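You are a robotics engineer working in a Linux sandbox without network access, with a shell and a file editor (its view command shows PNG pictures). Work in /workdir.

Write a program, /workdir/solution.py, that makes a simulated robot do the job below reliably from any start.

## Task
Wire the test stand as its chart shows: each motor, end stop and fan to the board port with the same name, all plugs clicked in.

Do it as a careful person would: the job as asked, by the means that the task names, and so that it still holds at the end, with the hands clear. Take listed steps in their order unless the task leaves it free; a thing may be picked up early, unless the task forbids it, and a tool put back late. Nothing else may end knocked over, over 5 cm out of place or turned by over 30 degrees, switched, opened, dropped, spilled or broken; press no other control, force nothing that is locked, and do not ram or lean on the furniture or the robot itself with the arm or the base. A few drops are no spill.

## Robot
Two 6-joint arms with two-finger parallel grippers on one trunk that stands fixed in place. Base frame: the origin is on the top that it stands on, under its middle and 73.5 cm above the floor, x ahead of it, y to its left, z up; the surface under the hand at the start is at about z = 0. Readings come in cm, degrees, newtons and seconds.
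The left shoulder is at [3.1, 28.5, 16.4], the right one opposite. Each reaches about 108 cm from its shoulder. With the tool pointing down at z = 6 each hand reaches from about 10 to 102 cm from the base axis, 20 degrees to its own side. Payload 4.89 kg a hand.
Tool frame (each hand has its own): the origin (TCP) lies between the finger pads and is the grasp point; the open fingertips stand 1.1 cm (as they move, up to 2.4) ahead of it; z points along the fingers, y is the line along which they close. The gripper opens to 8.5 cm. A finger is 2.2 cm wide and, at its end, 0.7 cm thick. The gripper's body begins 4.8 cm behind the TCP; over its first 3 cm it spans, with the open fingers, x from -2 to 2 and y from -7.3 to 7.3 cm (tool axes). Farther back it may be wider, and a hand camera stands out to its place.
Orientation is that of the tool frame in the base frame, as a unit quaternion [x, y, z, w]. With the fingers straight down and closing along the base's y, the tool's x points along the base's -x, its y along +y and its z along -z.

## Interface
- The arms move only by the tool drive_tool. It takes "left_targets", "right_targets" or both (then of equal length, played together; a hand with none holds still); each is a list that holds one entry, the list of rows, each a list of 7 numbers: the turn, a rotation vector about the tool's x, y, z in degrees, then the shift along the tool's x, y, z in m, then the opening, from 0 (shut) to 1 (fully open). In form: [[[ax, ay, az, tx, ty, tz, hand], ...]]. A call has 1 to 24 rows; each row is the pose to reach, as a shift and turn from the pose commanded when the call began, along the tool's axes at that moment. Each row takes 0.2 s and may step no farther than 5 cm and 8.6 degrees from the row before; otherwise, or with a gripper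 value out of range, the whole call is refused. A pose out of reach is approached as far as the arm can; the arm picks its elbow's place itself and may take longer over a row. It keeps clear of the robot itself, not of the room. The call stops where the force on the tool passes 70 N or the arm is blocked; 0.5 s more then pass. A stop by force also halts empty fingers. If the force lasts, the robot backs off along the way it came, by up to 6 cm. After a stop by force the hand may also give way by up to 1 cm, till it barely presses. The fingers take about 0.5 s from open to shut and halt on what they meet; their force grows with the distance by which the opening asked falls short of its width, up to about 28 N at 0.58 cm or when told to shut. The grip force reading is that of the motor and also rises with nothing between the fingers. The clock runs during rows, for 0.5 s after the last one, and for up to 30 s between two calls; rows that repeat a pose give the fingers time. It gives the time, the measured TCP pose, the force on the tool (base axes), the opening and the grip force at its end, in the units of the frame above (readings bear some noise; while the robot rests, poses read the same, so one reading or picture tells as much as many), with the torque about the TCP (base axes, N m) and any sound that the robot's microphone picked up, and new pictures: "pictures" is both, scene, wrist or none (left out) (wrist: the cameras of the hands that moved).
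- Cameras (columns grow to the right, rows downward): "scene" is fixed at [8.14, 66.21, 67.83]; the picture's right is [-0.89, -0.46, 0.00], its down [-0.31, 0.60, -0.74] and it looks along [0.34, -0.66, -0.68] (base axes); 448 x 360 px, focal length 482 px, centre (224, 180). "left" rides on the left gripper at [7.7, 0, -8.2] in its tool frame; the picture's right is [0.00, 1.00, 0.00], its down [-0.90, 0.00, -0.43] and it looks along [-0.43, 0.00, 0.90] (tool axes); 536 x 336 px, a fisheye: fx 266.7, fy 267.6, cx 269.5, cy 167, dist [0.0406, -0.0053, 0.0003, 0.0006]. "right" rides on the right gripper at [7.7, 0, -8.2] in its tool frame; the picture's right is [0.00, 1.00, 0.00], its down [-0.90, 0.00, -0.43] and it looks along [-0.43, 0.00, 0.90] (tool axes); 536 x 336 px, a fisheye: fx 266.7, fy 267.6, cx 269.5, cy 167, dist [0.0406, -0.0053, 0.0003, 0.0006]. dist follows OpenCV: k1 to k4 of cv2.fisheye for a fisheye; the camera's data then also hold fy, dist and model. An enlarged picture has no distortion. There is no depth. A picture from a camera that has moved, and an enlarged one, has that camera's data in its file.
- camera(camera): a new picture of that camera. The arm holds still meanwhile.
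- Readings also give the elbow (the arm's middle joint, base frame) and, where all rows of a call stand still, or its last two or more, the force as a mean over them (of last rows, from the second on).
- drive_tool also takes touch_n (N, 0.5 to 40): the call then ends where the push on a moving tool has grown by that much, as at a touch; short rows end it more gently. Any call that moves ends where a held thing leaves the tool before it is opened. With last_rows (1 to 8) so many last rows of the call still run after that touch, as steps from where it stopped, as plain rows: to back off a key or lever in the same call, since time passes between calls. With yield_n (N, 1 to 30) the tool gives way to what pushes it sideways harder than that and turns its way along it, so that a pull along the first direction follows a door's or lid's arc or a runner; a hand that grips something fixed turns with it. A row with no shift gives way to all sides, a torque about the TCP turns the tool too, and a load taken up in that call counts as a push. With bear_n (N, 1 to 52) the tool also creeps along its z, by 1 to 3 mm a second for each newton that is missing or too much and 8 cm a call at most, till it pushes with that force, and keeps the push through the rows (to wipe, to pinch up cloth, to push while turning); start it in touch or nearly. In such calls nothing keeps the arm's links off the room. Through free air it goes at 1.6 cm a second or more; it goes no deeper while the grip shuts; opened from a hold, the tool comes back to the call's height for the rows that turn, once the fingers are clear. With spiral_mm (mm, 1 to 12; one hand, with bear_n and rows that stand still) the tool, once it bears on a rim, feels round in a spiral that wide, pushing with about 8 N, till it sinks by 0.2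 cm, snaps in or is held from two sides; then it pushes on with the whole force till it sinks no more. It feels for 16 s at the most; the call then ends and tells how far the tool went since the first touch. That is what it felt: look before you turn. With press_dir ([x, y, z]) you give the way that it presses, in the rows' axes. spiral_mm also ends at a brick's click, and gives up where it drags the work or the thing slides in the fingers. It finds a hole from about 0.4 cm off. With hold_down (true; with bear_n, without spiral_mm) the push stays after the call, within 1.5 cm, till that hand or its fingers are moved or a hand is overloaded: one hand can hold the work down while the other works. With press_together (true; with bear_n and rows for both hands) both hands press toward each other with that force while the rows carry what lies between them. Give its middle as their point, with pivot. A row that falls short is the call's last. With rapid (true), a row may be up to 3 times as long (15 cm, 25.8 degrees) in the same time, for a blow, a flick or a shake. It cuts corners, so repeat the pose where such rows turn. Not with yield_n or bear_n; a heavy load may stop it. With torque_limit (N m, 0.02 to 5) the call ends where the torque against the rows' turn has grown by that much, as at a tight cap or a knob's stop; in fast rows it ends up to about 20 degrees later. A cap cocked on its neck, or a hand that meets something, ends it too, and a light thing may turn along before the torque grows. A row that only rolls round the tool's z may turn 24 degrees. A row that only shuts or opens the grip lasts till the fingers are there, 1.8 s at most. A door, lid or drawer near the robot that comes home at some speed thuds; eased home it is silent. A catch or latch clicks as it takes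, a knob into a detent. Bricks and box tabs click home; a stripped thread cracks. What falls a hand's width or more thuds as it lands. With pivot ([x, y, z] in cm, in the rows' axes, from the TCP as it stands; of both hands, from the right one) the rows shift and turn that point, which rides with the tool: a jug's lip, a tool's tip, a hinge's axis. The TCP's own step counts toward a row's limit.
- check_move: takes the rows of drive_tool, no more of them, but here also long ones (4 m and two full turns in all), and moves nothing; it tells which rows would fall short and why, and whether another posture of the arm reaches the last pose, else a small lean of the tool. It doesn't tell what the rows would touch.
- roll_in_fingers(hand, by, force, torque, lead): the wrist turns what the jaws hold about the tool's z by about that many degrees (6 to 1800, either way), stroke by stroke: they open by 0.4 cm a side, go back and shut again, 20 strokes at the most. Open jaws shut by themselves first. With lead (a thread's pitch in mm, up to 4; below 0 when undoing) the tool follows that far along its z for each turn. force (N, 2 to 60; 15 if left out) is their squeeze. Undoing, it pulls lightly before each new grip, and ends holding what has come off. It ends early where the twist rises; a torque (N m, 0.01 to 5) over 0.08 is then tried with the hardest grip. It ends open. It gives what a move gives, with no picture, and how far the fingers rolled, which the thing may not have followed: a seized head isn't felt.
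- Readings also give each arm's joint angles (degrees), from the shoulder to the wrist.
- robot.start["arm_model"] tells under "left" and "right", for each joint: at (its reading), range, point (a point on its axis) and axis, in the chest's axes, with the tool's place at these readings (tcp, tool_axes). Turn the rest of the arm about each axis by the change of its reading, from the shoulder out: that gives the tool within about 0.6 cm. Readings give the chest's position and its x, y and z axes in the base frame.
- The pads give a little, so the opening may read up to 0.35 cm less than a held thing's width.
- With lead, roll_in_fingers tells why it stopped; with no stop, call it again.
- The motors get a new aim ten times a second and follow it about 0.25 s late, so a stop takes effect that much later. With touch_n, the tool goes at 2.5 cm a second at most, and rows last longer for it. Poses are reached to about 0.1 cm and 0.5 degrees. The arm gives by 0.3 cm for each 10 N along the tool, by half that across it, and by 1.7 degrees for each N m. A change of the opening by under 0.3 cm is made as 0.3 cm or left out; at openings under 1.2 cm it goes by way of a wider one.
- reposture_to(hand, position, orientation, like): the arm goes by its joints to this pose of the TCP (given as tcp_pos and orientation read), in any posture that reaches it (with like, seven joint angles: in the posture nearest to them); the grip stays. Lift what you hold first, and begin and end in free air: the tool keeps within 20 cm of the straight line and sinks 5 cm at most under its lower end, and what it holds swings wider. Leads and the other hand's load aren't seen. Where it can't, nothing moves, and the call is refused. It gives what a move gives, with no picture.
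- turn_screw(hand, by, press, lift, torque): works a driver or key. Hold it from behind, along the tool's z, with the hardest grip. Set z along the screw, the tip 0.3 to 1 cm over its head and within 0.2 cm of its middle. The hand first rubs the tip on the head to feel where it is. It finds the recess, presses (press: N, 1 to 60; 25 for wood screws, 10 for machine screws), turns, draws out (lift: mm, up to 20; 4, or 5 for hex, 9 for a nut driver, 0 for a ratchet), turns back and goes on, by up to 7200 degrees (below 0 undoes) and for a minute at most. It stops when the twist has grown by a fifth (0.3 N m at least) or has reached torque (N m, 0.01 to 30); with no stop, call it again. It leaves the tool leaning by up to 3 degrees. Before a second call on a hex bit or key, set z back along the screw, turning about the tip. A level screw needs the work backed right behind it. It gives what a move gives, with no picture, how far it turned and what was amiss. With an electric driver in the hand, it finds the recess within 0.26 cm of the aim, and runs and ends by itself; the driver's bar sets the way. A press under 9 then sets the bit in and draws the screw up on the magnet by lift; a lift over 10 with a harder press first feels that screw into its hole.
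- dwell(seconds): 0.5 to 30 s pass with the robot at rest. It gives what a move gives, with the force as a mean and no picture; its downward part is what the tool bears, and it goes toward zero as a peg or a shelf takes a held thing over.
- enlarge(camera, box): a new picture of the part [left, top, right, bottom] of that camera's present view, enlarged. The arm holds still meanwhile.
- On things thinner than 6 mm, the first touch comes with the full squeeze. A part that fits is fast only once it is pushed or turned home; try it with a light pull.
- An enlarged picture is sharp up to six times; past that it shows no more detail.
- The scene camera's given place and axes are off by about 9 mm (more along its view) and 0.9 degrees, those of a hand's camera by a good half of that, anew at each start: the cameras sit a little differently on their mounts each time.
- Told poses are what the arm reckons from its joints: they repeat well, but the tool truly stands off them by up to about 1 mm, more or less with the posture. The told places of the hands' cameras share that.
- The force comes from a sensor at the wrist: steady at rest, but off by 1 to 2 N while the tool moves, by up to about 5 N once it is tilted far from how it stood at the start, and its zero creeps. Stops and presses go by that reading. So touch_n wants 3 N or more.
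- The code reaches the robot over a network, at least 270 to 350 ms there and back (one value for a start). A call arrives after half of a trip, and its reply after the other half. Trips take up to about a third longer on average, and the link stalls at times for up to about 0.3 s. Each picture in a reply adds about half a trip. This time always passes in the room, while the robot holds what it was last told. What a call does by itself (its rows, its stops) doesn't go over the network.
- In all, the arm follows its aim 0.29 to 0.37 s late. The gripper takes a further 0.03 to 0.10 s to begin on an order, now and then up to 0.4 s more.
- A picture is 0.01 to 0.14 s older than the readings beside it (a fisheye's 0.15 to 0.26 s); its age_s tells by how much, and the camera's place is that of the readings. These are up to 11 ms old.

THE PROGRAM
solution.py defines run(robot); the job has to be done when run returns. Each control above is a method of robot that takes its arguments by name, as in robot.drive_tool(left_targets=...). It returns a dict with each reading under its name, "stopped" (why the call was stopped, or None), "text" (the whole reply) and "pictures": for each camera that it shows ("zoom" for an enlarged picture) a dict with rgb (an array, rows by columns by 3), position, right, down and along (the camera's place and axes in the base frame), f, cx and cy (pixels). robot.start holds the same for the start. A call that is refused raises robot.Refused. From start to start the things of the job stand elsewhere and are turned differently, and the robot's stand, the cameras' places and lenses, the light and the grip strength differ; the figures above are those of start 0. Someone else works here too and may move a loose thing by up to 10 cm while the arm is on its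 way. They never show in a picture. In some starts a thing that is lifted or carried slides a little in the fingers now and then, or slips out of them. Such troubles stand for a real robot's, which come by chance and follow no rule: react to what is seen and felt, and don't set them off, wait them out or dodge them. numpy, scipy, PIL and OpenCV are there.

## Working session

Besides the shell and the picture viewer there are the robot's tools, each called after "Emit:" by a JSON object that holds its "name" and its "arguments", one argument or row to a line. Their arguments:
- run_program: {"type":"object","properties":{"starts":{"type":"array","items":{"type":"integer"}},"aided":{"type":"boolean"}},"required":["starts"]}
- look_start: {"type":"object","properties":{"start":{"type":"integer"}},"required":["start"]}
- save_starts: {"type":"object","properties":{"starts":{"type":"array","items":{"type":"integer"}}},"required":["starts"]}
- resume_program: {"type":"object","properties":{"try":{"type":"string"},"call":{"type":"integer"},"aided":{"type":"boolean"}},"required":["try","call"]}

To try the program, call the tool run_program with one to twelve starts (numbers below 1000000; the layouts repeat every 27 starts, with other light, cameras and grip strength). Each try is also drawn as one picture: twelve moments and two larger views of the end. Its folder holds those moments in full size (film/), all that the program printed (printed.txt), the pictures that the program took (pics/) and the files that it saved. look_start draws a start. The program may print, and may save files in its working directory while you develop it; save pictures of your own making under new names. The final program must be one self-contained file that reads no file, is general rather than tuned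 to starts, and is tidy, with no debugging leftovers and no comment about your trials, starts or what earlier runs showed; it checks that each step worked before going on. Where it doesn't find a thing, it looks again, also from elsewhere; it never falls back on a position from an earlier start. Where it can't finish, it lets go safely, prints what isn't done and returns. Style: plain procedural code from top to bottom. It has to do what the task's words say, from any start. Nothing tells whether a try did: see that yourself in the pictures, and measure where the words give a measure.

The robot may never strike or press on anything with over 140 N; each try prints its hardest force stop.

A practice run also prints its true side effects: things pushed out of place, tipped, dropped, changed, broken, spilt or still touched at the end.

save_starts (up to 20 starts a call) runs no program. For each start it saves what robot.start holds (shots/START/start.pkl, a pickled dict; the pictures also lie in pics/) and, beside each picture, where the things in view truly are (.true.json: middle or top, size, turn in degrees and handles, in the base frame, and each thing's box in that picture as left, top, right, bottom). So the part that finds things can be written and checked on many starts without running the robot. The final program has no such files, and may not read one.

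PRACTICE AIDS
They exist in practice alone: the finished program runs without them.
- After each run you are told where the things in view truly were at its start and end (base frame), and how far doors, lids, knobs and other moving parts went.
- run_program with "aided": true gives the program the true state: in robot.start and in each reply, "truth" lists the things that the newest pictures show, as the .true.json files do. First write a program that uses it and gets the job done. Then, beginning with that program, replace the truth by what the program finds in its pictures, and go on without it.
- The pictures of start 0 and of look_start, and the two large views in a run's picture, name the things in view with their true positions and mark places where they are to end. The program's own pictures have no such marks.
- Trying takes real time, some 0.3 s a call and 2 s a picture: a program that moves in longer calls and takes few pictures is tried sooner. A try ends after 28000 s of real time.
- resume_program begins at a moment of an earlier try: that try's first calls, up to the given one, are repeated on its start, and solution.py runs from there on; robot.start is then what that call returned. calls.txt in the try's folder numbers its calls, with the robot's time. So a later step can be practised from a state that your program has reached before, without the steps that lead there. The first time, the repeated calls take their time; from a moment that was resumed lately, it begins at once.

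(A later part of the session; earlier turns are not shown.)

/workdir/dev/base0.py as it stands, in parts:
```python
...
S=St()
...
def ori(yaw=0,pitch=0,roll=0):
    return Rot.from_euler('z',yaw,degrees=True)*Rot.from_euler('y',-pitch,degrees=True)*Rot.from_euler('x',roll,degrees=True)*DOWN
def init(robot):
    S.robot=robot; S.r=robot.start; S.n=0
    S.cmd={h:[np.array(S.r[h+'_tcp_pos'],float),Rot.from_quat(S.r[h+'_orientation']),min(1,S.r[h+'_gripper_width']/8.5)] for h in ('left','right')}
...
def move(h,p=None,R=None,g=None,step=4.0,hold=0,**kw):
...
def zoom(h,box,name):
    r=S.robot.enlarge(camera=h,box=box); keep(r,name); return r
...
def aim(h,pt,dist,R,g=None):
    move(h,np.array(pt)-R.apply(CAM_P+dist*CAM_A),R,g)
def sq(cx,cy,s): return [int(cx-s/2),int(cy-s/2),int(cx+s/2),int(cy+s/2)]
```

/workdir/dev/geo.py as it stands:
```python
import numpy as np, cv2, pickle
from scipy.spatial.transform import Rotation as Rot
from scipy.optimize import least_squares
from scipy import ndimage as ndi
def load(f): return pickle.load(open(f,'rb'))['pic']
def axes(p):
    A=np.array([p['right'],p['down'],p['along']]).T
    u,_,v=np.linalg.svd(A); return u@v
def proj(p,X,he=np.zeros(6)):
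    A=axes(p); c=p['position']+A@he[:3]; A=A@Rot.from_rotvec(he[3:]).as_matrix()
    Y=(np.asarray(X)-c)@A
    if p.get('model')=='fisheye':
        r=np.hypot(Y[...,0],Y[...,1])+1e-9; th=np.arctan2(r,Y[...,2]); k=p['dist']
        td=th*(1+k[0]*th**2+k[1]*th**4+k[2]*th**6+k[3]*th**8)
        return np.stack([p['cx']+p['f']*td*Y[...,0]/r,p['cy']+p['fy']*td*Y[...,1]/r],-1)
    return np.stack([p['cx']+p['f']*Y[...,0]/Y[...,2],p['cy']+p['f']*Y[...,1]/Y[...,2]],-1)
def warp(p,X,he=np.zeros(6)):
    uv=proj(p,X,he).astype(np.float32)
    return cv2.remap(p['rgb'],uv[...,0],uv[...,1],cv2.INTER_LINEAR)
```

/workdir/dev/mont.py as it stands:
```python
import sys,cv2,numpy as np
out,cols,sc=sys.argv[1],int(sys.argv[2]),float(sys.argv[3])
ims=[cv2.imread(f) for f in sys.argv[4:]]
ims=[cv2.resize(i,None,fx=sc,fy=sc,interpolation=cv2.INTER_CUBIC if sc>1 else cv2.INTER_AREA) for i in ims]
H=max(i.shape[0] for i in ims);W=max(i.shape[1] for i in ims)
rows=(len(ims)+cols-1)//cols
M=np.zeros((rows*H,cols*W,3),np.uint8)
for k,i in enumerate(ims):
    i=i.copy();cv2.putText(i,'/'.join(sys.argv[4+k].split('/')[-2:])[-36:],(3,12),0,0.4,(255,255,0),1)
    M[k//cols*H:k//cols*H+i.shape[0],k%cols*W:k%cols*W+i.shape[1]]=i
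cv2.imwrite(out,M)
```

View /workdir/v/a.png

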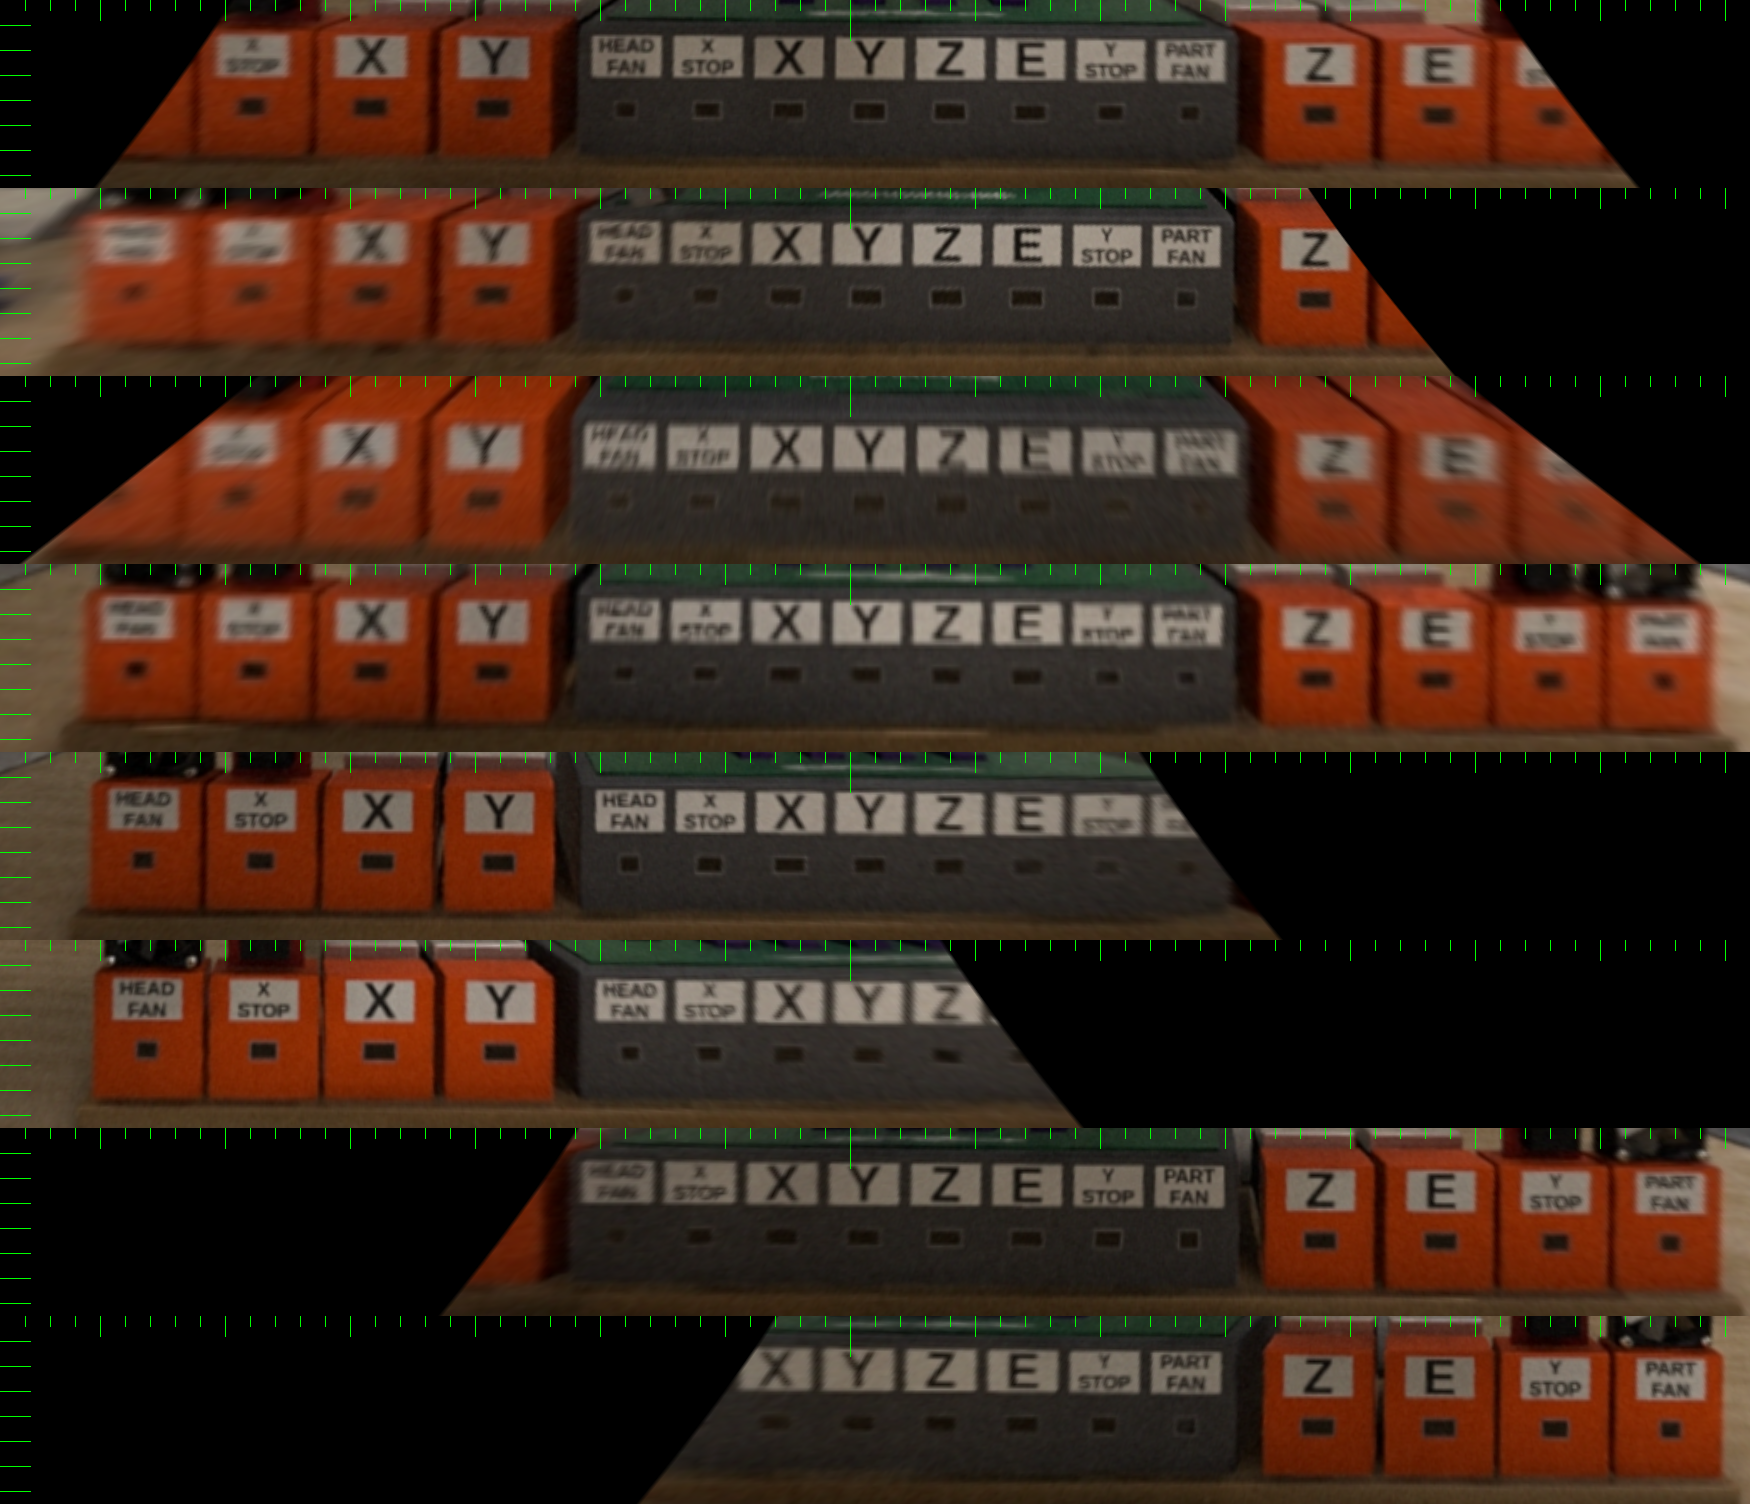

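```bash
cd /workdir/dev; cat > t3.py <<'EOF'
from geo import *
import sys
D='../runs/005_start0/'
names=[f's{k:02d}_zoom' for k in range(13)]+[f's{k:02d}_left' for k in range(13)]
V=[load(D+n+'.pkl') for n in names]
G=[cv2.GaussianBlur(p['rgb'][:,:,2].astype(np.float32),(0,0),0.6) for p in V]
KIND=[0,1,2,2,0,1,2,2,2,2,1,0,2,2,1,0]
# params: stand x,y,z,yaw ; he(6); pitch_b, off, pitch_k, label w, z0,z1, sock w*3, sock h ; per view 6 ; fscale, pix offset
def model(x,zoomed):
    pb,off,pk,lw,z0,z1,w0,w1,w2,h=x[10:20]
    ys=np.r_[off+pk*np.arange(3,-1,-1),pb*np.arange(3.5,-4,-1),-off-pk*np.arange(4)]
    P=[];N=[];K=[]
    t=np.linspace(-.8,.8,7)
    for i,y in enumerate(ys):
        for (w,zc,hh,k) in [(lw,(z0+z1)/2,z1-z0,0)]+([([w0,w1,w2][KIND[i]],0,h,1)] if zoomed else []):
            for s in (1,-1):
                for a in t:
                    P.append([0,y+s*w/2,zc+a*hh/2]);N.append([0,s,0]);K.append(k)
                    P.append([0,y+a*w/2,zc+s*hh/2]);N.append([0,0,s]);K.append(k)
    R=Rot.from_euler('z',x[3]).as_matrix()
    return np.array(P)@R.T+x[:3],np.array(N,float)@R.T,np.array(K)
def pr(x,i,P):
    p=V[i]; uv=proj(p,P,x[4:10]+x[24+6*(i%13):30+6*(i%13)])
    c=np.array([p['cx'],p['cy']])
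    return c+(uv-c)*(1+x[20+(i>=13)])+(x[22:24] if i>=13 else 0)
x=np.r_[43.7,-2.3,2.65,0,np.zeros(6),3.2,16.4,4.7,2.75,1.2,2.85,0.8,1.05,1.3,0.72,0,0,0,0,np.zeros(78)]
for it,w in enumerate([12,10,8,5,3,2,2]):
    obs=[]
    for i,p in enumerate(V):
        P,N,K=model(x,i<13)
        uv=pr(x,i,P); T=np.cross([1,0,0],N); t=pr(x,i,P+.01*T)-uv; t/=np.linalg.norm(t,axis=1)[:,None]
        n=np.c_[-t[:,1],t[:,0]]; n*=np.sign(((pr(x,i,P+.01*N)-uv)*n).sum(1))[:,None]
        ww=w if i<13 else max(1.5,w*.4)
        s=np.arange(-ww-1,ww+1.01,.25)
        q=uv[:,None]+s[None,:,None]*n[:,None]
        H,W=G[i].shape
        ok=(q[...,0].min(1)>2)&(q[...,0].max(1)<W-3)&(q[...,1].min(1)>2)&(q[...,1].max(1)<H-3)&(np.linalg.norm(P-p['position'],axis=1)<(40 if i<13 else 26))
        if it<4: ok&=K==0
        prof=np.mean([ndi.map_coordinates(G[i],[q[...,1]+a*t[:,1:2],q[...,0]+a*t[:,0:1]],order=1,mode='nearest') for a in (-1,0,1)],0)
        g=np.where(K[:,None]==0,prof[:,:-8]-prof[:,8:],prof[:,4:-4]-(prof[:,:-8]+prof[:,8:])/2)
        j=g.argmax(1).clip(1,g.shape[1]-2); r=np.arange(len(j)); a,b,c=g[r,j-1],g[r,j],g[r,j+1]
        ok&=(b>=a)&(b>=c)&(b>np.where(K==0,12,3))
        d=s[4:-4][j]+.25*.5*(a-c)/np.minimum(a-2*b+c,-1e-6)
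        obs.append((ok,(uv+d[:,None]*n)[ok],n[ok]))
    x0=x.copy()
    def res(x):
        M={z:model(x,z)[0] for z in (0,1)}
        r=[((pr(x,i,M[int(i<13)][ok])-u)*n).sum(1) for i,(ok,u,n) in enumerate(obs)]
        return np.concatenate(r+[x[24:]/np.tile([.03]*3+[.001]*3,13)*(.5 if it>2 else 20),(x[10:24]-x0[10:24])*(0 if it>2 else 1e4)])
    sol=least_squares(res,x,loss='soft_l1',f_scale=.3,x_scale='jac',max_nfev=8); x=sol.x
    print(it,sum(o[0].sum() for o in obs),np.median(abs(sol.fun)).round(3),x[:24].round(4))
print(x[24:].reshape(-1,6).round(3))
np.save('x_ba.npy',x)
EOF
time python3 t3.py
```

```text
0 4508 0.489 [ 4.33857e+01 -2.24340e+00  2.91080e+00  1.50000e-03  1.52500e-01
  6.44000e-02 -2.24200e-01 -1.00000e-04 -4.30000e-03 -6.50000e-03
  3.20000e+00  1.64000e+01  4.70000e+00  2.75000e+00  1.20000e+00
  2.85000e+00  8.00000e-01  1.05000e+00  1.30000e+00  7.20000e-01
  0.00000e+00  2.00000e-04 -0.00000e+00 -0.00000e+00]
1 4576 0.455 [ 4.33841e+01 -2.24220e+00  2.91130e+00  1.50000e-03  1.55700e-01
  6.70000e-02 -2.27800e-01 -1.00000e-04 -4.50000e-03 -6.90000e-03
  3.20010e+00  1.64000e+01  4.70000e+00  2.75000e+00  1.20000e+00
  2.85000e+00  8.00000e-01  1.05000e+00  1.30000e+00  7.20000e-01
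  0.00000e+00  2.00000e-04 -0.00000e+00 -0.00000e+00]
2 4604 0.452 [ 4.33841e+01 -2.24220e+00  2.91190e+00  1.60000e-03  1.56900e-01
  6.76000e-02 -2.27700e-01 -0.00000e+00 -4.60000e-03 -7.00000e-03
  3.20010e+00  1.64000e+01  4.70000e+00  2.74990e+00  1.20000e+00
  2.85000e+00  8.00000e-01  1.05000e+00  1.30000e+00  7.20000e-01
 -0.00000e+00  2.00000e-04 -0.00000e+00 -0.00000e+00]
3 4587 0.241 [ 4.33869e+01 -2.24760e+00  2.91400e+00  4.90000e-03  1.63600e-01
  6.64000e-02 -2.30400e-01  1.00000e-04 -5.10000e-03 -8.30000e-03
  3.20160e+00  1.64084e+01  4.69160e+00  2.72360e+00  1.21840e+00
  2.84590e+00  8.00000e-01  1.05000e+00  1.30000e+00  7.20000e-01
 -3.00000e-04 -3.00000e-04 -3.26800e-01 -5.14000e-01]
4 6246 0.201 [ 4.33906e+01 -2.25270e+00  2.90140e+00  6.90000e-03  1.70600e-01
  7.16000e-02 -2.59100e-01 -7.00000e-04 -5.60000e-03 -1.03000e-02
  3.20100e+00  1.64139e+01  4.72010e+00  2.71940e+00  1.28120e+00
  2.90740e+00  8.30400e-01  1.06940e+00  1.31300e+00  7.09200e-01
  0.00000e+00  2.00000e-04 -4.01100e-01 -5.33400e-01]
5 6216 0.186 [ 4.34818e+01 -2.12850e+00  2.96340e+00 -6.00000e-04  4.43300e-01
  1.76700e-01 -3.45700e-01 -1.60000e-03 -1.31000e-02 -6.30000e-03
  3.21820e+00  1.65005e+01  4.75470e+00  2.73460e+00  1.28980e+00
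  2.92390e+00  8.37900e-01  1.07680e+00  1.32070e+00  7.12900e-01
  0.00000e+00 -0.00000e+00 -4.18100e-01 -5.36300e-01]
6 6198 0.185 [ 4.34887e+01 -2.06550e+00  2.99010e+00 -4.00000e-04  4.99000e-01
  1.97200e-01 -3.21500e-01 -1.80000e-03 -1.30000e-02 -6.50000e-03
  3.21490e+00  1.64836e+01  4.74650e+00  2.73160e+00  1.28900e+00
  2.92090e+00  8.36100e-01  1.07540e+00  1.31970e+00  7.12100e-01
 -1.00000e-04 -1.00000e-04 -4.17800e-01 -5.31200e-01]
[[ 0.026 -0.019  0.022  0.001 -0.     0.   ]
 [-0.003 -0.054  0.005  0.    -0.001 -0.002]
 [ 0.002 -0.004  0.017 -0.002  0.     0.002]
 [-0.01  -0.007 -0.043 -0.004 -0.     0.001]
 [-0.003 -0.029  0.011 -0.001  0.    -0.001]
 [ 0.032  0.005  0.003 -0.001 -0.002  0.002]
 [-0.001 -0.029 -0.022  0.     0.001 -0.   ]
 [ 0.033  0.008  0.02  -0.     0.    -0.   ]
 [-0.016  0.035 -0.048  0.001  0.005  0.003]
 [-0.005  0.407 -0.222  0.02   0.009  0.001]
 [-0.025 -0.001  0.032  0.     0.    -0.001]
 [-0.014  0.01   0.013  0.    -0.002 -0.001]
 [ 0.011  0.041 -0.061  0.    -0.006 -0.004]]
real	0m13.154s
user	0m19.078s
sys	0m0.143s
```

```bash
cd /workdir/dev; sed -i "s/p\['cx'\]+/p['cx']-.5+/g; s/p\['cy'\]+/p['cy']-.5+/g" geo.py
python3 - <<'EOF'
s=open('t3.py').read()
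s=s.replace("P.append([0,y+s*w/2","P.append([dx,y+s*w/2").replace("P.append([0,y+a*w/2","P.append([dx,y+a*w/2")
s=s.replace("            for s in (1,-1):","            dx=x[-1]*(i<4 or i>11)+x[-2]*(k==0)\n            for s in (1,-1):")
s=s.replace("x=np.r_[43.7,-2.3,2.65,0,np.zeros(6),3.2,16.4,4.7,2.75,1.2,2.85,0.8,1.05,1.3,0.72,0,0,0,0,np.zeros(78)]","x=np.r_[43.4,-2.25,2.9,0,.15,.07,-.23,0,-.005,-.007,3.2,16.4,4.7,2.72,1.28,2.91,0.83,1.07,1.31,0.71,0,0,0,0,np.zeros(80)]")
s=s.replace("x[24:]/np.tile([.03]*3+[.001]*3,13)*(.5 if it>2 else 20)","x[24:-2]/np.tile([.03]*3+[.001]*3,13)*(.3 if it>2 else 5),x[-2:]*(.1 if it>2 else 1e3),[(x[10]-3.2)*1e3]")
s=s.replace("""    sol=least_squares(res,x,loss='soft_l1',f_scale=.3,x_scale='jac',max_nfev=8); x=sol.x
    print(it,sum(o[0].sum() for o in obs),np.median(abs(sol.fun)).round(3),x[:24].round(4))""","""    r=res(x); J=np.array([(res(x+1e-5*e)-r)/1e-5 for e in np.eye(len(x))]).T; m=sum(o[0].sum() for o in obs); dx=x*0
    for k in range(10):
        e=r+J@dx; wt=np.ones(len(r)); wt[:m]=1/(1+(e[:m]/(3*np.median(abs(e[:m]))))**2)
        dx=-np.linalg.solve(J.T@(J*wt[:,None])+1e-6*np.eye(len(x)),J.T@(wt*r))
    x=x+dx
    print(it,m,np.median(abs(res(x))).round(3))
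np.set_printoptions(suppress=True,linewidth=150)
print(x[:24].round(4),x[-2:])""").replace("x[24:].reshape","x[24:-2].reshape").replace("[12,10,8,5,3,2,2]","[8,6,5,4,3,3,2,2,2]")
open('t3.py','w').write(s)
EOF
time python3 t3.py
```

```text
0 4585 0.259
1 4629 0.264
2 4636 0.255
3 4502 0.187
4 5258 0.182
5 5865 0.208
6 6266 0.178
7 6149 0.174
8 6123 0.175
[43.435  -2.058   2.9557 -0.0006  0.4986  0.1925 -0.2233  0.0016 -0.0138 -0.0064  3.2002 16.3813  4.6733  2.7165  1.2845  2.9099  0.8308  1.0684
  1.3143  0.7108 -0.0007 -0.0006 -0.124  -0.1726] [ 0.00990882 -0.092513  ]
[[ 0.012 -0.011 -0.005  0.001  0.     0.   ]
 [-0.003 -0.044 -0.007  0.001  0.    -0.   ]
 [-0.013 -0.006  0.001 -0.001 -0.     0.   ]
 [-0.023  0.019 -0.027 -0.002  0.     0.001]
 [-0.001 -0.037  0.014 -0.001 -0.     0.   ]
 [ 0.029 -0.002  0.003 -0.001 -0.002  0.001]
 [-0.013 -0.013  0.003 -0.     0.001 -0.   ]
 [ 0.004  0.01  -0.005 -0.     0.    -0.   ]
 [-0.041  0.008  0.011  0.     0.001  0.002]
 [-0.096  0.027 -0.008  0.     0.002  0.   ]
 [ 0.007  0.005  0.005  0.001  0.    -0.   ]
 [ 0.044  0.029 -0.016  0.002 -0.001 -0.001]
 [ 0.094  0.014  0.03   0.    -0.003 -0.001]]
real	0m4.215s
user	0m5.329s
sys	0m0.110s
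```

```bash
cd /workdir/dev; cat >> t3.py <<'EOF'
ims=[]
for i,(ok,u,n) in enumerate(obs):
    P,N,K=model(x,i<13)
    e=((pr(x,i,P[ok])-u)*n).sum(1)
    print(names[i],len(e),[np.median(abs(e[K[ok]==k])).round(3) for k in (0,1) if (K[ok]==k).any()],end='; ')
    if i in (0,9,13,12):
        im=cv2.resize(V[i]['rgb'][:,:,::-1],None,fx=1.8,fy=1.8)
        for a,b,c in zip(u,n,e): cv2.line(im,tuple((a*1.8+.4).round().astype(int)),tuple(((a+b*c*20)*1.8+.4).round().astype(int)),(0,255,0))
        cv2.imwrite(f'../v/t{i}.png',im)
EOF
python3 t3.py | tail -1; python3 mont.py ../v/a.png 2 1 ../v/t{0,9,13,12}.png
```

```text
s00_zoom 267 [np.float64(0.18), np.float64(0.171)]; s01_zoom 303 [np.float64(0.152), np.float64(0.075)]; s02_zoom 284 [np.float64(0.13), np.float64(0.088)]; s03_zoom 267 [np.float64(0.163), np.float64(0.126)]; s04_zoom 325 [np.float64(0.081), np.float64(0.089)]; s05_zoom 332 [np.float64(0.067), np.float64(0.069)]; s06_zoom 386 [np.float64(0.161), np.float64(0.181)]; s07_zoom 220 [np.float64(0.191), np.float64(0.2)]; s08_zoom 129 [np.float64(0.334), np.float64(0.125)]; s09_zoom 88 [np.float64(0.22), np.float64(0.216)]; s10_zoom 264 [np.float64(0.166), np.float64(0.197)]; s11_zoom 202 [np.float64(0.263), np.float64(0.202)]; s12_zoom 97 [np.float64(0.378), np.float64(0.278)]; s00_left 282 [np.float64(0.223)]; s01_left 250 [np.float64(0.181)]; s02_left 252 [np.float64(0.187)]; s03_left 252 [np.float64(0.421)]; s04_left 243 [np.float64(0.187)]; s05_left 234 [np.float64(0.188)]; s06_left 0 []; s07_left 285 [np.float64(0.256)]; s08_left 242 [np.float64(0.264)]; s09_left 168 [np.float64(0.238)]; s10_left 274 [np.float64(0.238)]; s11_left 275 [np.float64(0.238)]; s12_left 202 [np.float64(0.268)]; 
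```

View /workdir/v/a.png

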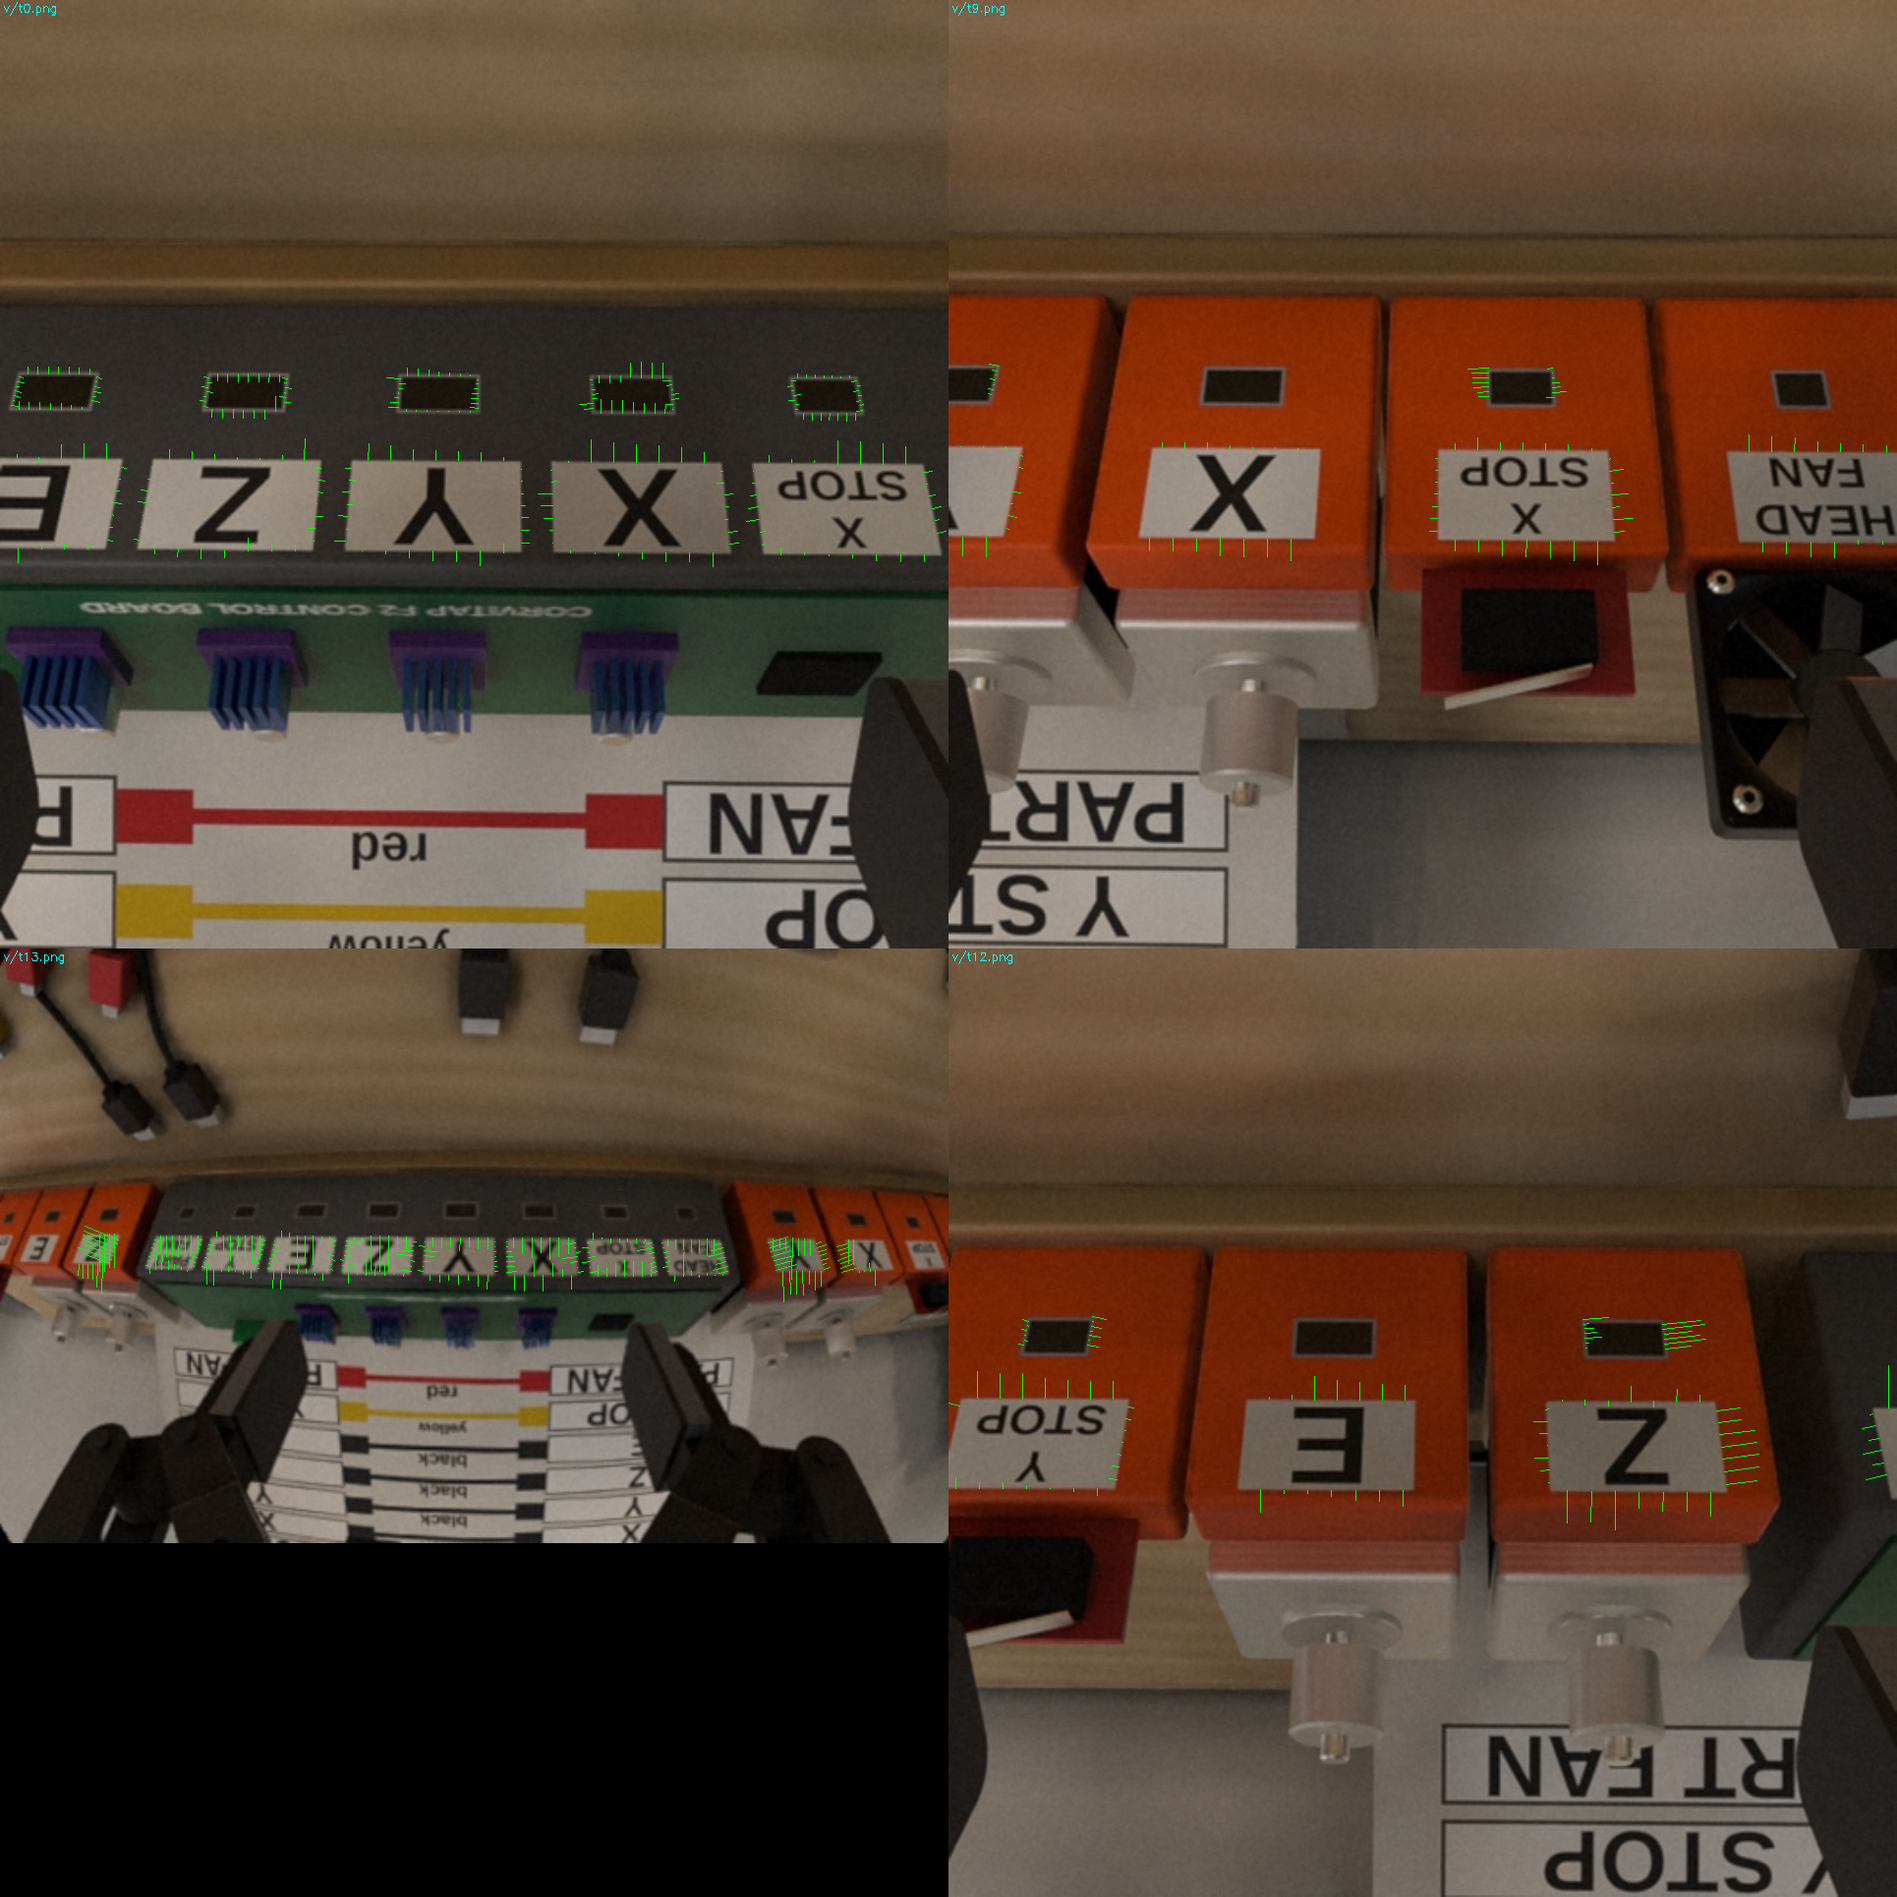

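```bash
cd /workdir/dev; python3 - <<'EOF'
s=open('t3.py').read()
s=s.replace("ys=np.r_[off+pk*np.arange(3,-1,-1),pb*np.arange(3.5,-4,-1),-off-pk*np.arange(4)]","b=x[-6:-2]; ys=np.r_[b[::-1],pb*np.arange(3.5,-4,-1),-b]")
s=s.replace("np.zeros(80)]","np.zeros(78),16.45,21.25,25.85,30.4,0,0]").replace("x[24:-2]","x[24:-6]").replace("print(x[:24].round(4),x[-2:])","print(x[:24].round(4),x[-6:])")
s=s.replace("x=np.r_[43.4,-2.25,2.9,0,.15,.07,-.23,0,-.005,-.007","x=np.r_[43.43,-2.06,2.95,0,.5,.19,-.23,0.0016,-.0138,-.0064")
open('t3.py','w').write(s)
EOF
python3 t3.py | cut -c1-200
```

```text
0 4595 0.247
1 4628 0.245
2 4645 0.241
3 4550 0.177
4 5284 0.177
5 5054 0.179
6 5054 0.181
7 5083 0.18
8 5326 0.182
[43.4464 -2.0607  3.4828 -0.0004  0.4945  0.1446 -0.1717 -0.0005 -0.0139 -0.0065  3.2002 16.4     4.7     2.7164  0.7436  2.3672  0.8261  1.0675
  1.3128  1.5788 -0.0024 -0.0023 -0.138  -0.15  ] [16.37119717 21.14166151 25.71024896 30.28389499  0.00350906 -0.0935539 ]
[[ 0.004 -0.028 -0.014  0.     0.001 -0.   ]
 [ 0.006 -0.034 -0.018  0.002 -0.    -0.001]
 [-0.037  0.016 -0.016 -0.     0.001  0.001]
 [-0.024  0.014 -0.03  -0.003  0.001  0.   ]
 [-0.002 -0.019  0.008 -0.    -0.001 -0.   ]
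 [ 0.026  0.006 -0.004 -0.    -0.001  0.001]
 [-0.014 -0.017  0.013  0.001  0.001 -0.   ]
 [-0.001 -0.003 -0.008 -0.001  0.     0.001]
 [-0.036  0.002  0.027 -0.     0.001  0.002]
 [-0.113  0.038  0.005  0.001  0.002 -0.   ]
 [ 0.036 -0.004 -0.004  0.    -0.001 -0.   ]
 [ 0.049 -0.003 -0.005 -0.001 -0.002 -0.002]
 [ 0.103  0.031  0.046  0.001 -0.002 -0.001]]
s00_zoom 173 [np.float64(0.177), np.float64(0.143)]; s01_zoom 190 [np.float64(0.15), np.float64(0.112)]; s02_zoom 193 [np.float64(0.127), np.float64(0.169)]; s03_zoom 216 [np.float64(0.171), np.float6
```

```bash
cd /workdir/dev; python3 - <<'EOF'
s=open('t3.py').read()
s=s.replace("p['rgb'][:,:,2].astype(np.float32)","cv2.cvtColor(p['rgb'].astype(np.float32),cv2.COLOR_RGB2GRAY)")
s=s.replace("(x[10:24]-x0[10:24])*(0 if it>2 else 1e4)","(x[10:24]-x0[10:24])*(0 if it>3 else 1e4)").replace("[8,6,5,4,3,3,2,2,2]","[8,6,5,4,3,3,2,2,2,2,2]")
open('t3.py','w').write(s)
EOF
python3 t3.py | cut -c1-200; python3 mont.py ../v/a.png 2 0.8 ../v/t{0,9,13,12}.png
```

```text
0 4583 0.241
1 4617 0.24
2 4637 0.235
3 4542 0.187
4 6321 0.166
5 6313 0.173
6 6271 0.17
7 6259 0.17
8 6257 0.17
9 6254 0.17
10 6252 0.17
[43.4425 -2.0654  2.9395 -0.0003  0.4869  0.1894 -0.1945  0.0018 -0.0136 -0.0064  3.2001 16.4     4.7     2.7159  1.2844  2.9099  0.8294  1.0687
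  1.3132  0.7105 -0.0013 -0.0013 -0.1278 -0.1689] [16.38179568 21.16150621 25.73825032 30.31797715  0.01022298 -0.06748201]
[[ 0.006 -0.016 -0.008  0.001  0.001  0.   ]
 [-0.005 -0.047 -0.012  0.001  0.    -0.   ]
 [-0.026 -0.001 -0.006 -0.001  0.001  0.   ]
 [-0.021  0.019 -0.027 -0.002  0.     0.   ]
 [-0.006 -0.03   0.012 -0.001 -0.     0.   ]
 [ 0.024 -0.002  0.001 -0.001 -0.001  0.   ]
 [-0.016 -0.016  0.007 -0.     0.001 -0.   ]
 [ 0.006  0.008 -0.002  0.    -0.    -0.001]
 [-0.033  0.01   0.011  0.     0.001  0.003]
 [-0.071  0.039 -0.005  0.     0.001  0.001]
 [ 0.027 -0.004  0.001  0.    -0.001 -0.   ]
 [ 0.035  0.022 -0.001  0.002 -0.001 -0.001]
 [ 0.08   0.018  0.031  0.    -0.002 -0.002]]
s00_zoom 267 [np.float64(0.168), np.float64(0.169)]; s01_zoom 303 [np.float64(0.148), np.float64(0.082)]; s02_zoom 284 [np.float64(0.126), np.float64(0.098)]; s03_zoom 267 [np.float64(0.159), np.float
```

```bash
cd /workdir; cat dev/base0.py > solution.py; cat >> solution.py <<'EOF'
def rel(h,d,**kw):
    return move(h,S.cmd[h][0]+d,**kw)
def run(robot):
    init(robot)
    move('right',[35,-38,32],ori())
    move('left',[22,-5,10],ori())
    for g in (0.165,0.35):
        move('left',[22,-5,3.2],g=g)
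        r=move('left',[22,-5,1.8],step=0.15,touch_n=4)
        move('left',[22,-5,4])
    move('left',[22,-5,4],ori(0,15),g=0.165)
    move('left',[22,-5,3.2])
    r=move('left',[22,-5,1.8],step=0.15,touch_n=4)
    move('left',[22,-5,8])
    R=ori(-3,15); c=np.array([34.75,0.5,0.6]); ax=Rot.from_euler('z',-3,degrees=True).apply([1,0,0])
    tip=c-0.25*ax+[0,0,-0.6+0.15+0.285]
    p=tip-R.apply([0,0,2.35])
    move('left',p+[0,0,4],R,g=2.6/8.5)
    aim('right',[37,-1,2],28,ori(70,35))
    move('left',p)
    zoom('left',sq(269,240,110),'pre'); zoom('right',sq(269,167,130),'side0')
    move('left',g=0,hold=3)
    zoom('left',sq(269,240,110),'got'); zoom('right',sq(269,167,130),'side1')
    rel('left',[0,0,3])
    R=ori(0,15); c=np.array([43.44-1.85-1.5,-0.465,2.94])
    p=c+[-.25,0,-.6+.15+.285]-R.apply([0,0,2.35])
    move('left',p,R,hold=2)
    zoom('left',sq(269,240,110),'near'); zoom('right',sq(269,167,130),'side2')
    rel('left',[1.2,0,0],hold=2)
    zoom('left',sq(269,240,110),'nearer'); zoom('right',sq(269,167,130),'side3')
    for k in range(12):
        r=rel('left',[.15,0,0],hold=2)
        print([l for l in r['text'].split('\n') if 'sound' in l or 'click' in l])
        if abs(r['left_ft_force'][0])>45: break
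    print(r['text'])
    zoom('left',sq(269,240,110),'in'); zoom('right',sq(269,167,130),'side4')
    move('left',g=2.4/8.5,hold=2)
    rel('left',[-1,0,5])
    zoom('left',sq(269,167,200),'out'); zoom('right',sq(269,167,130),'side5')
EOF
```

```text
(no output)
```

Emit:
{"name": "run_program", "arguments": {
  "starts": [0]
}}

```text
start 0: the program ran to its end; ended at 63 s after 45 calls; force stops 0; side effects: none; picture: runs/006_start0/film.png
truly, at the start (base frame, cm): red fan lead middle [21.6, 14.7, 0.4]; red lead plug middle [30.6, 10.9, 0.6], turned -123.0 degrees; red lead plug middle [28.2, 8.0, 0.6], turned -124.0 degrees; yellow end stop lead middle [22.9, -19.2, 0.2]; yellow lead plug middle [32.8, -19.9, 0.6], turned -99.0 degrees; yellow lead plug middle [31.2, -23.0, 0.6], turned -101.0 degrees; black motor lead middle [25.6, 2.9, 0.2]; black lead plug middle [35.1, 4.3, 0.6], turned -93.0 degrees; black lead plug middle [34.9, 0.5, 0.6], turned -93.0 degrees; black motor lead middle [17.9, 25.9, 0.2]; black lead plug middle [27.4, 27.6, 0.6], turned -91.0 degrees; black lead plug middle [27.3, 23.8, 0.6], turned -91.0 degrees; black motor lead middle [29.6, -13.3, 0.4]; black lead plug middle [38.6, -11.1, 0.6], turned -84.0 degrees; black lead plug middle [39.0, -14.9, 0.6], turned -84.0 degrees; black motor lead middle [23.1, -27.8, 0.2]
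truly, at the end (base frame, cm): red fan lead middle [21.6, 14.7, 0.4]; red lead plug middle [30.6, 10.9, 0.6], turned -123.0 degrees; red lead plug middle [28.2, 8.0, 0.6], turned -124.0 degrees; yellow end stop lead middle [22.9, -19.2, 0.2]; yellow lead plug middle [32.8, -19.9, 0.6], turned -99.0 degrees; yellow lead plug middle [31.2, -23.0, 0.6], turned -101.0 degrees; black motor lead middle [31.3, -0.9, 0.3]; black lead plug middle [37.9, 6.2, 0.6], turned -61.0 degrees; black lead plug middle [41.7, -0.7, 1.1], turned -81.0 degrees; black motor lead middle [17.9, 25.9, 0.2]; black lead plug middle [27.4, 27.6, 0.6], turned -91.0 degrees; black lead plug middle [27.3, 23.8, 0.6], turned -91.0 degrees; black motor lead middle [29.6, -13.3, 0.4]; black lead plug middle [38.6, -11.1, 0.6], turned -84.0 degrees; black lead plug middle [39.0, -14.9, 0.6], turned -84.0 degrees; black motor lead middle [23.1, -27.8, 0.2]
 [-0.7, 0.2, -0.1] T [-0.04, -0.09, -0.03] w 1.41 gf 27.6
[]
t=44.8 left cmd [41.03 -0.46  5.04] got [40.91 -0.55  5.01] rot [-0.3   0.18 -0.39] F [-4.9, 0.6, 1.0] T [0.03, -0.05, -0.02] w 1.41 gf 27.7
[]
t=46.3 left cmd [41.18 -0.46  5.04] got [40.92 -0.55  5.01] rot [-0.3   0.3  -0.39] F [-7.3, 0.5, 1.8] T [0.03, 0.01, -0.03] w 1.41 gf 27.6
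[]
t=47.9 left cmd [41.33 -0.46  5.04] got [40.92 -0.56  5.02] rot [-0.18  0.52 -0.37] F [-11.7, 2.5, 2.8] T [0.03, 0.06, -0.02] w 1.41 gf 27.5
[]
t=49.5 left cmd [41.48 -0.46  5.04] got [40.94 -0.56  5.03] rot [-0.17  0.75 -0.48] F [-18.8, 3.5, 3.6] T [0.03, 0.15, -0.03] w 1.41 gf 28.0
[]
t=51.0 left cmd [41.63 -0.46  5.04] got [40.94 -0.55  5.03] rot [-0.27  0.86 -0.61] F [-21.2, 2.5, 3.6] T [0.0, 0.22, -0.07] w 1.41 gf 27.2
[]
t=52.6 left cmd [41.78 -0.46  5.04] got [40.95 -0.56  5.03] rot [-0.15  0.99 -0.6 ] F [-26.2, 4.3, 6.8] T [0.06, 0.22, -0.03] w 1.41 gf 27.4
[]
t=54.2 left cmd [41.93 -0.46  5.04] got [40.96 -0.55  5.03] rot [-0.15  1.33 -0.6 ] F [-28.0, 2.7, 4.9] T [0.02, 0.31, -0.1] w 1.41 gf 27.5
[]
t=55.7 left cmd [42.08 -0.46  5.04] got [41.03 -0.54  4.99] rot [-0.15  1.45 -0.6 ] F [-31.6, 3.7, 5.1] T [0.08, 0.38, -0.07] w 1.41 gf 27.5
[]
t=57.3 left cmd [42.23 -0.46  5.04] got [41.12 -0.56  4.95] rot [-0.04  1.67 -0.58] F [-34.0, 5.0, 6.0] T [0.06, 0.47, -0.07] w 1.41 gf 27.6
[]
clock: 57.3
left_tcp_pos: [41.12, -0.56, 4.95]
left_orientation: [0.005, 0.993, -0.001, 0.116]
left_ft_force: [-34.0, 5.0, 6.0]
left_mean force: [-33.77, 4.27, 5.77]
left_ft_torque: [0.06, 0.47, -0.07]
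left_gripper_width: 1.41
left_grasp_force: 27.6
left_joint angles: [40.2, 20.0, 0.0, 119.1, 149.4, 98.4, 38.8]
left_elbow: [16.6, 32.08, 56.39]
right_tcp_pos: [32.45, -13.5, 13.53]
right_orientation: [-0.546, 0.782, 0.175, 0.246]
right_ft_force: [-0.3, 0.5, -0.1]
right_mean force: [-0.16, 0.56, -0.09]
right_ft_torque: [-0.09, -0.07, -0.03]
right_gripper_width: 8.51
right_grasp_force: 0.1
right_joint angles: [5.1, -23.3, 0.0, 152.8, 145.9, 58.5, -60.2]
right_elbow: [-10.8, -42.79, 55.39]
left joints allow a turn about the tool's z of: [210.0, -130.0]
chest position: [-0.01, 0.0, 16.39]
chest axes: [[1.0, 0.0, 0.0001], [0.0, 1.0, 0.0], [-0.0001, 0.0, 1.0]]
t=60.9 left cmd [42.23 -0.46  5.04] got [41.11 -0.58  4.95] rot [-0.04  1.67 -0.58] F [-1.2, 0.1, 0.2] T [0.0, -0.16, -0.02] w 2.39 gf 0.0
t=62.3 left cmd [41.23 -0.46 10.04] got [41.21 -0.53  9.96] rot [-0.33 -0.06 -0.16] F [-0.2, 0.6, -0.2] T [-0.09, -0.04, -0.05] w 2.39 gf 0.1
```

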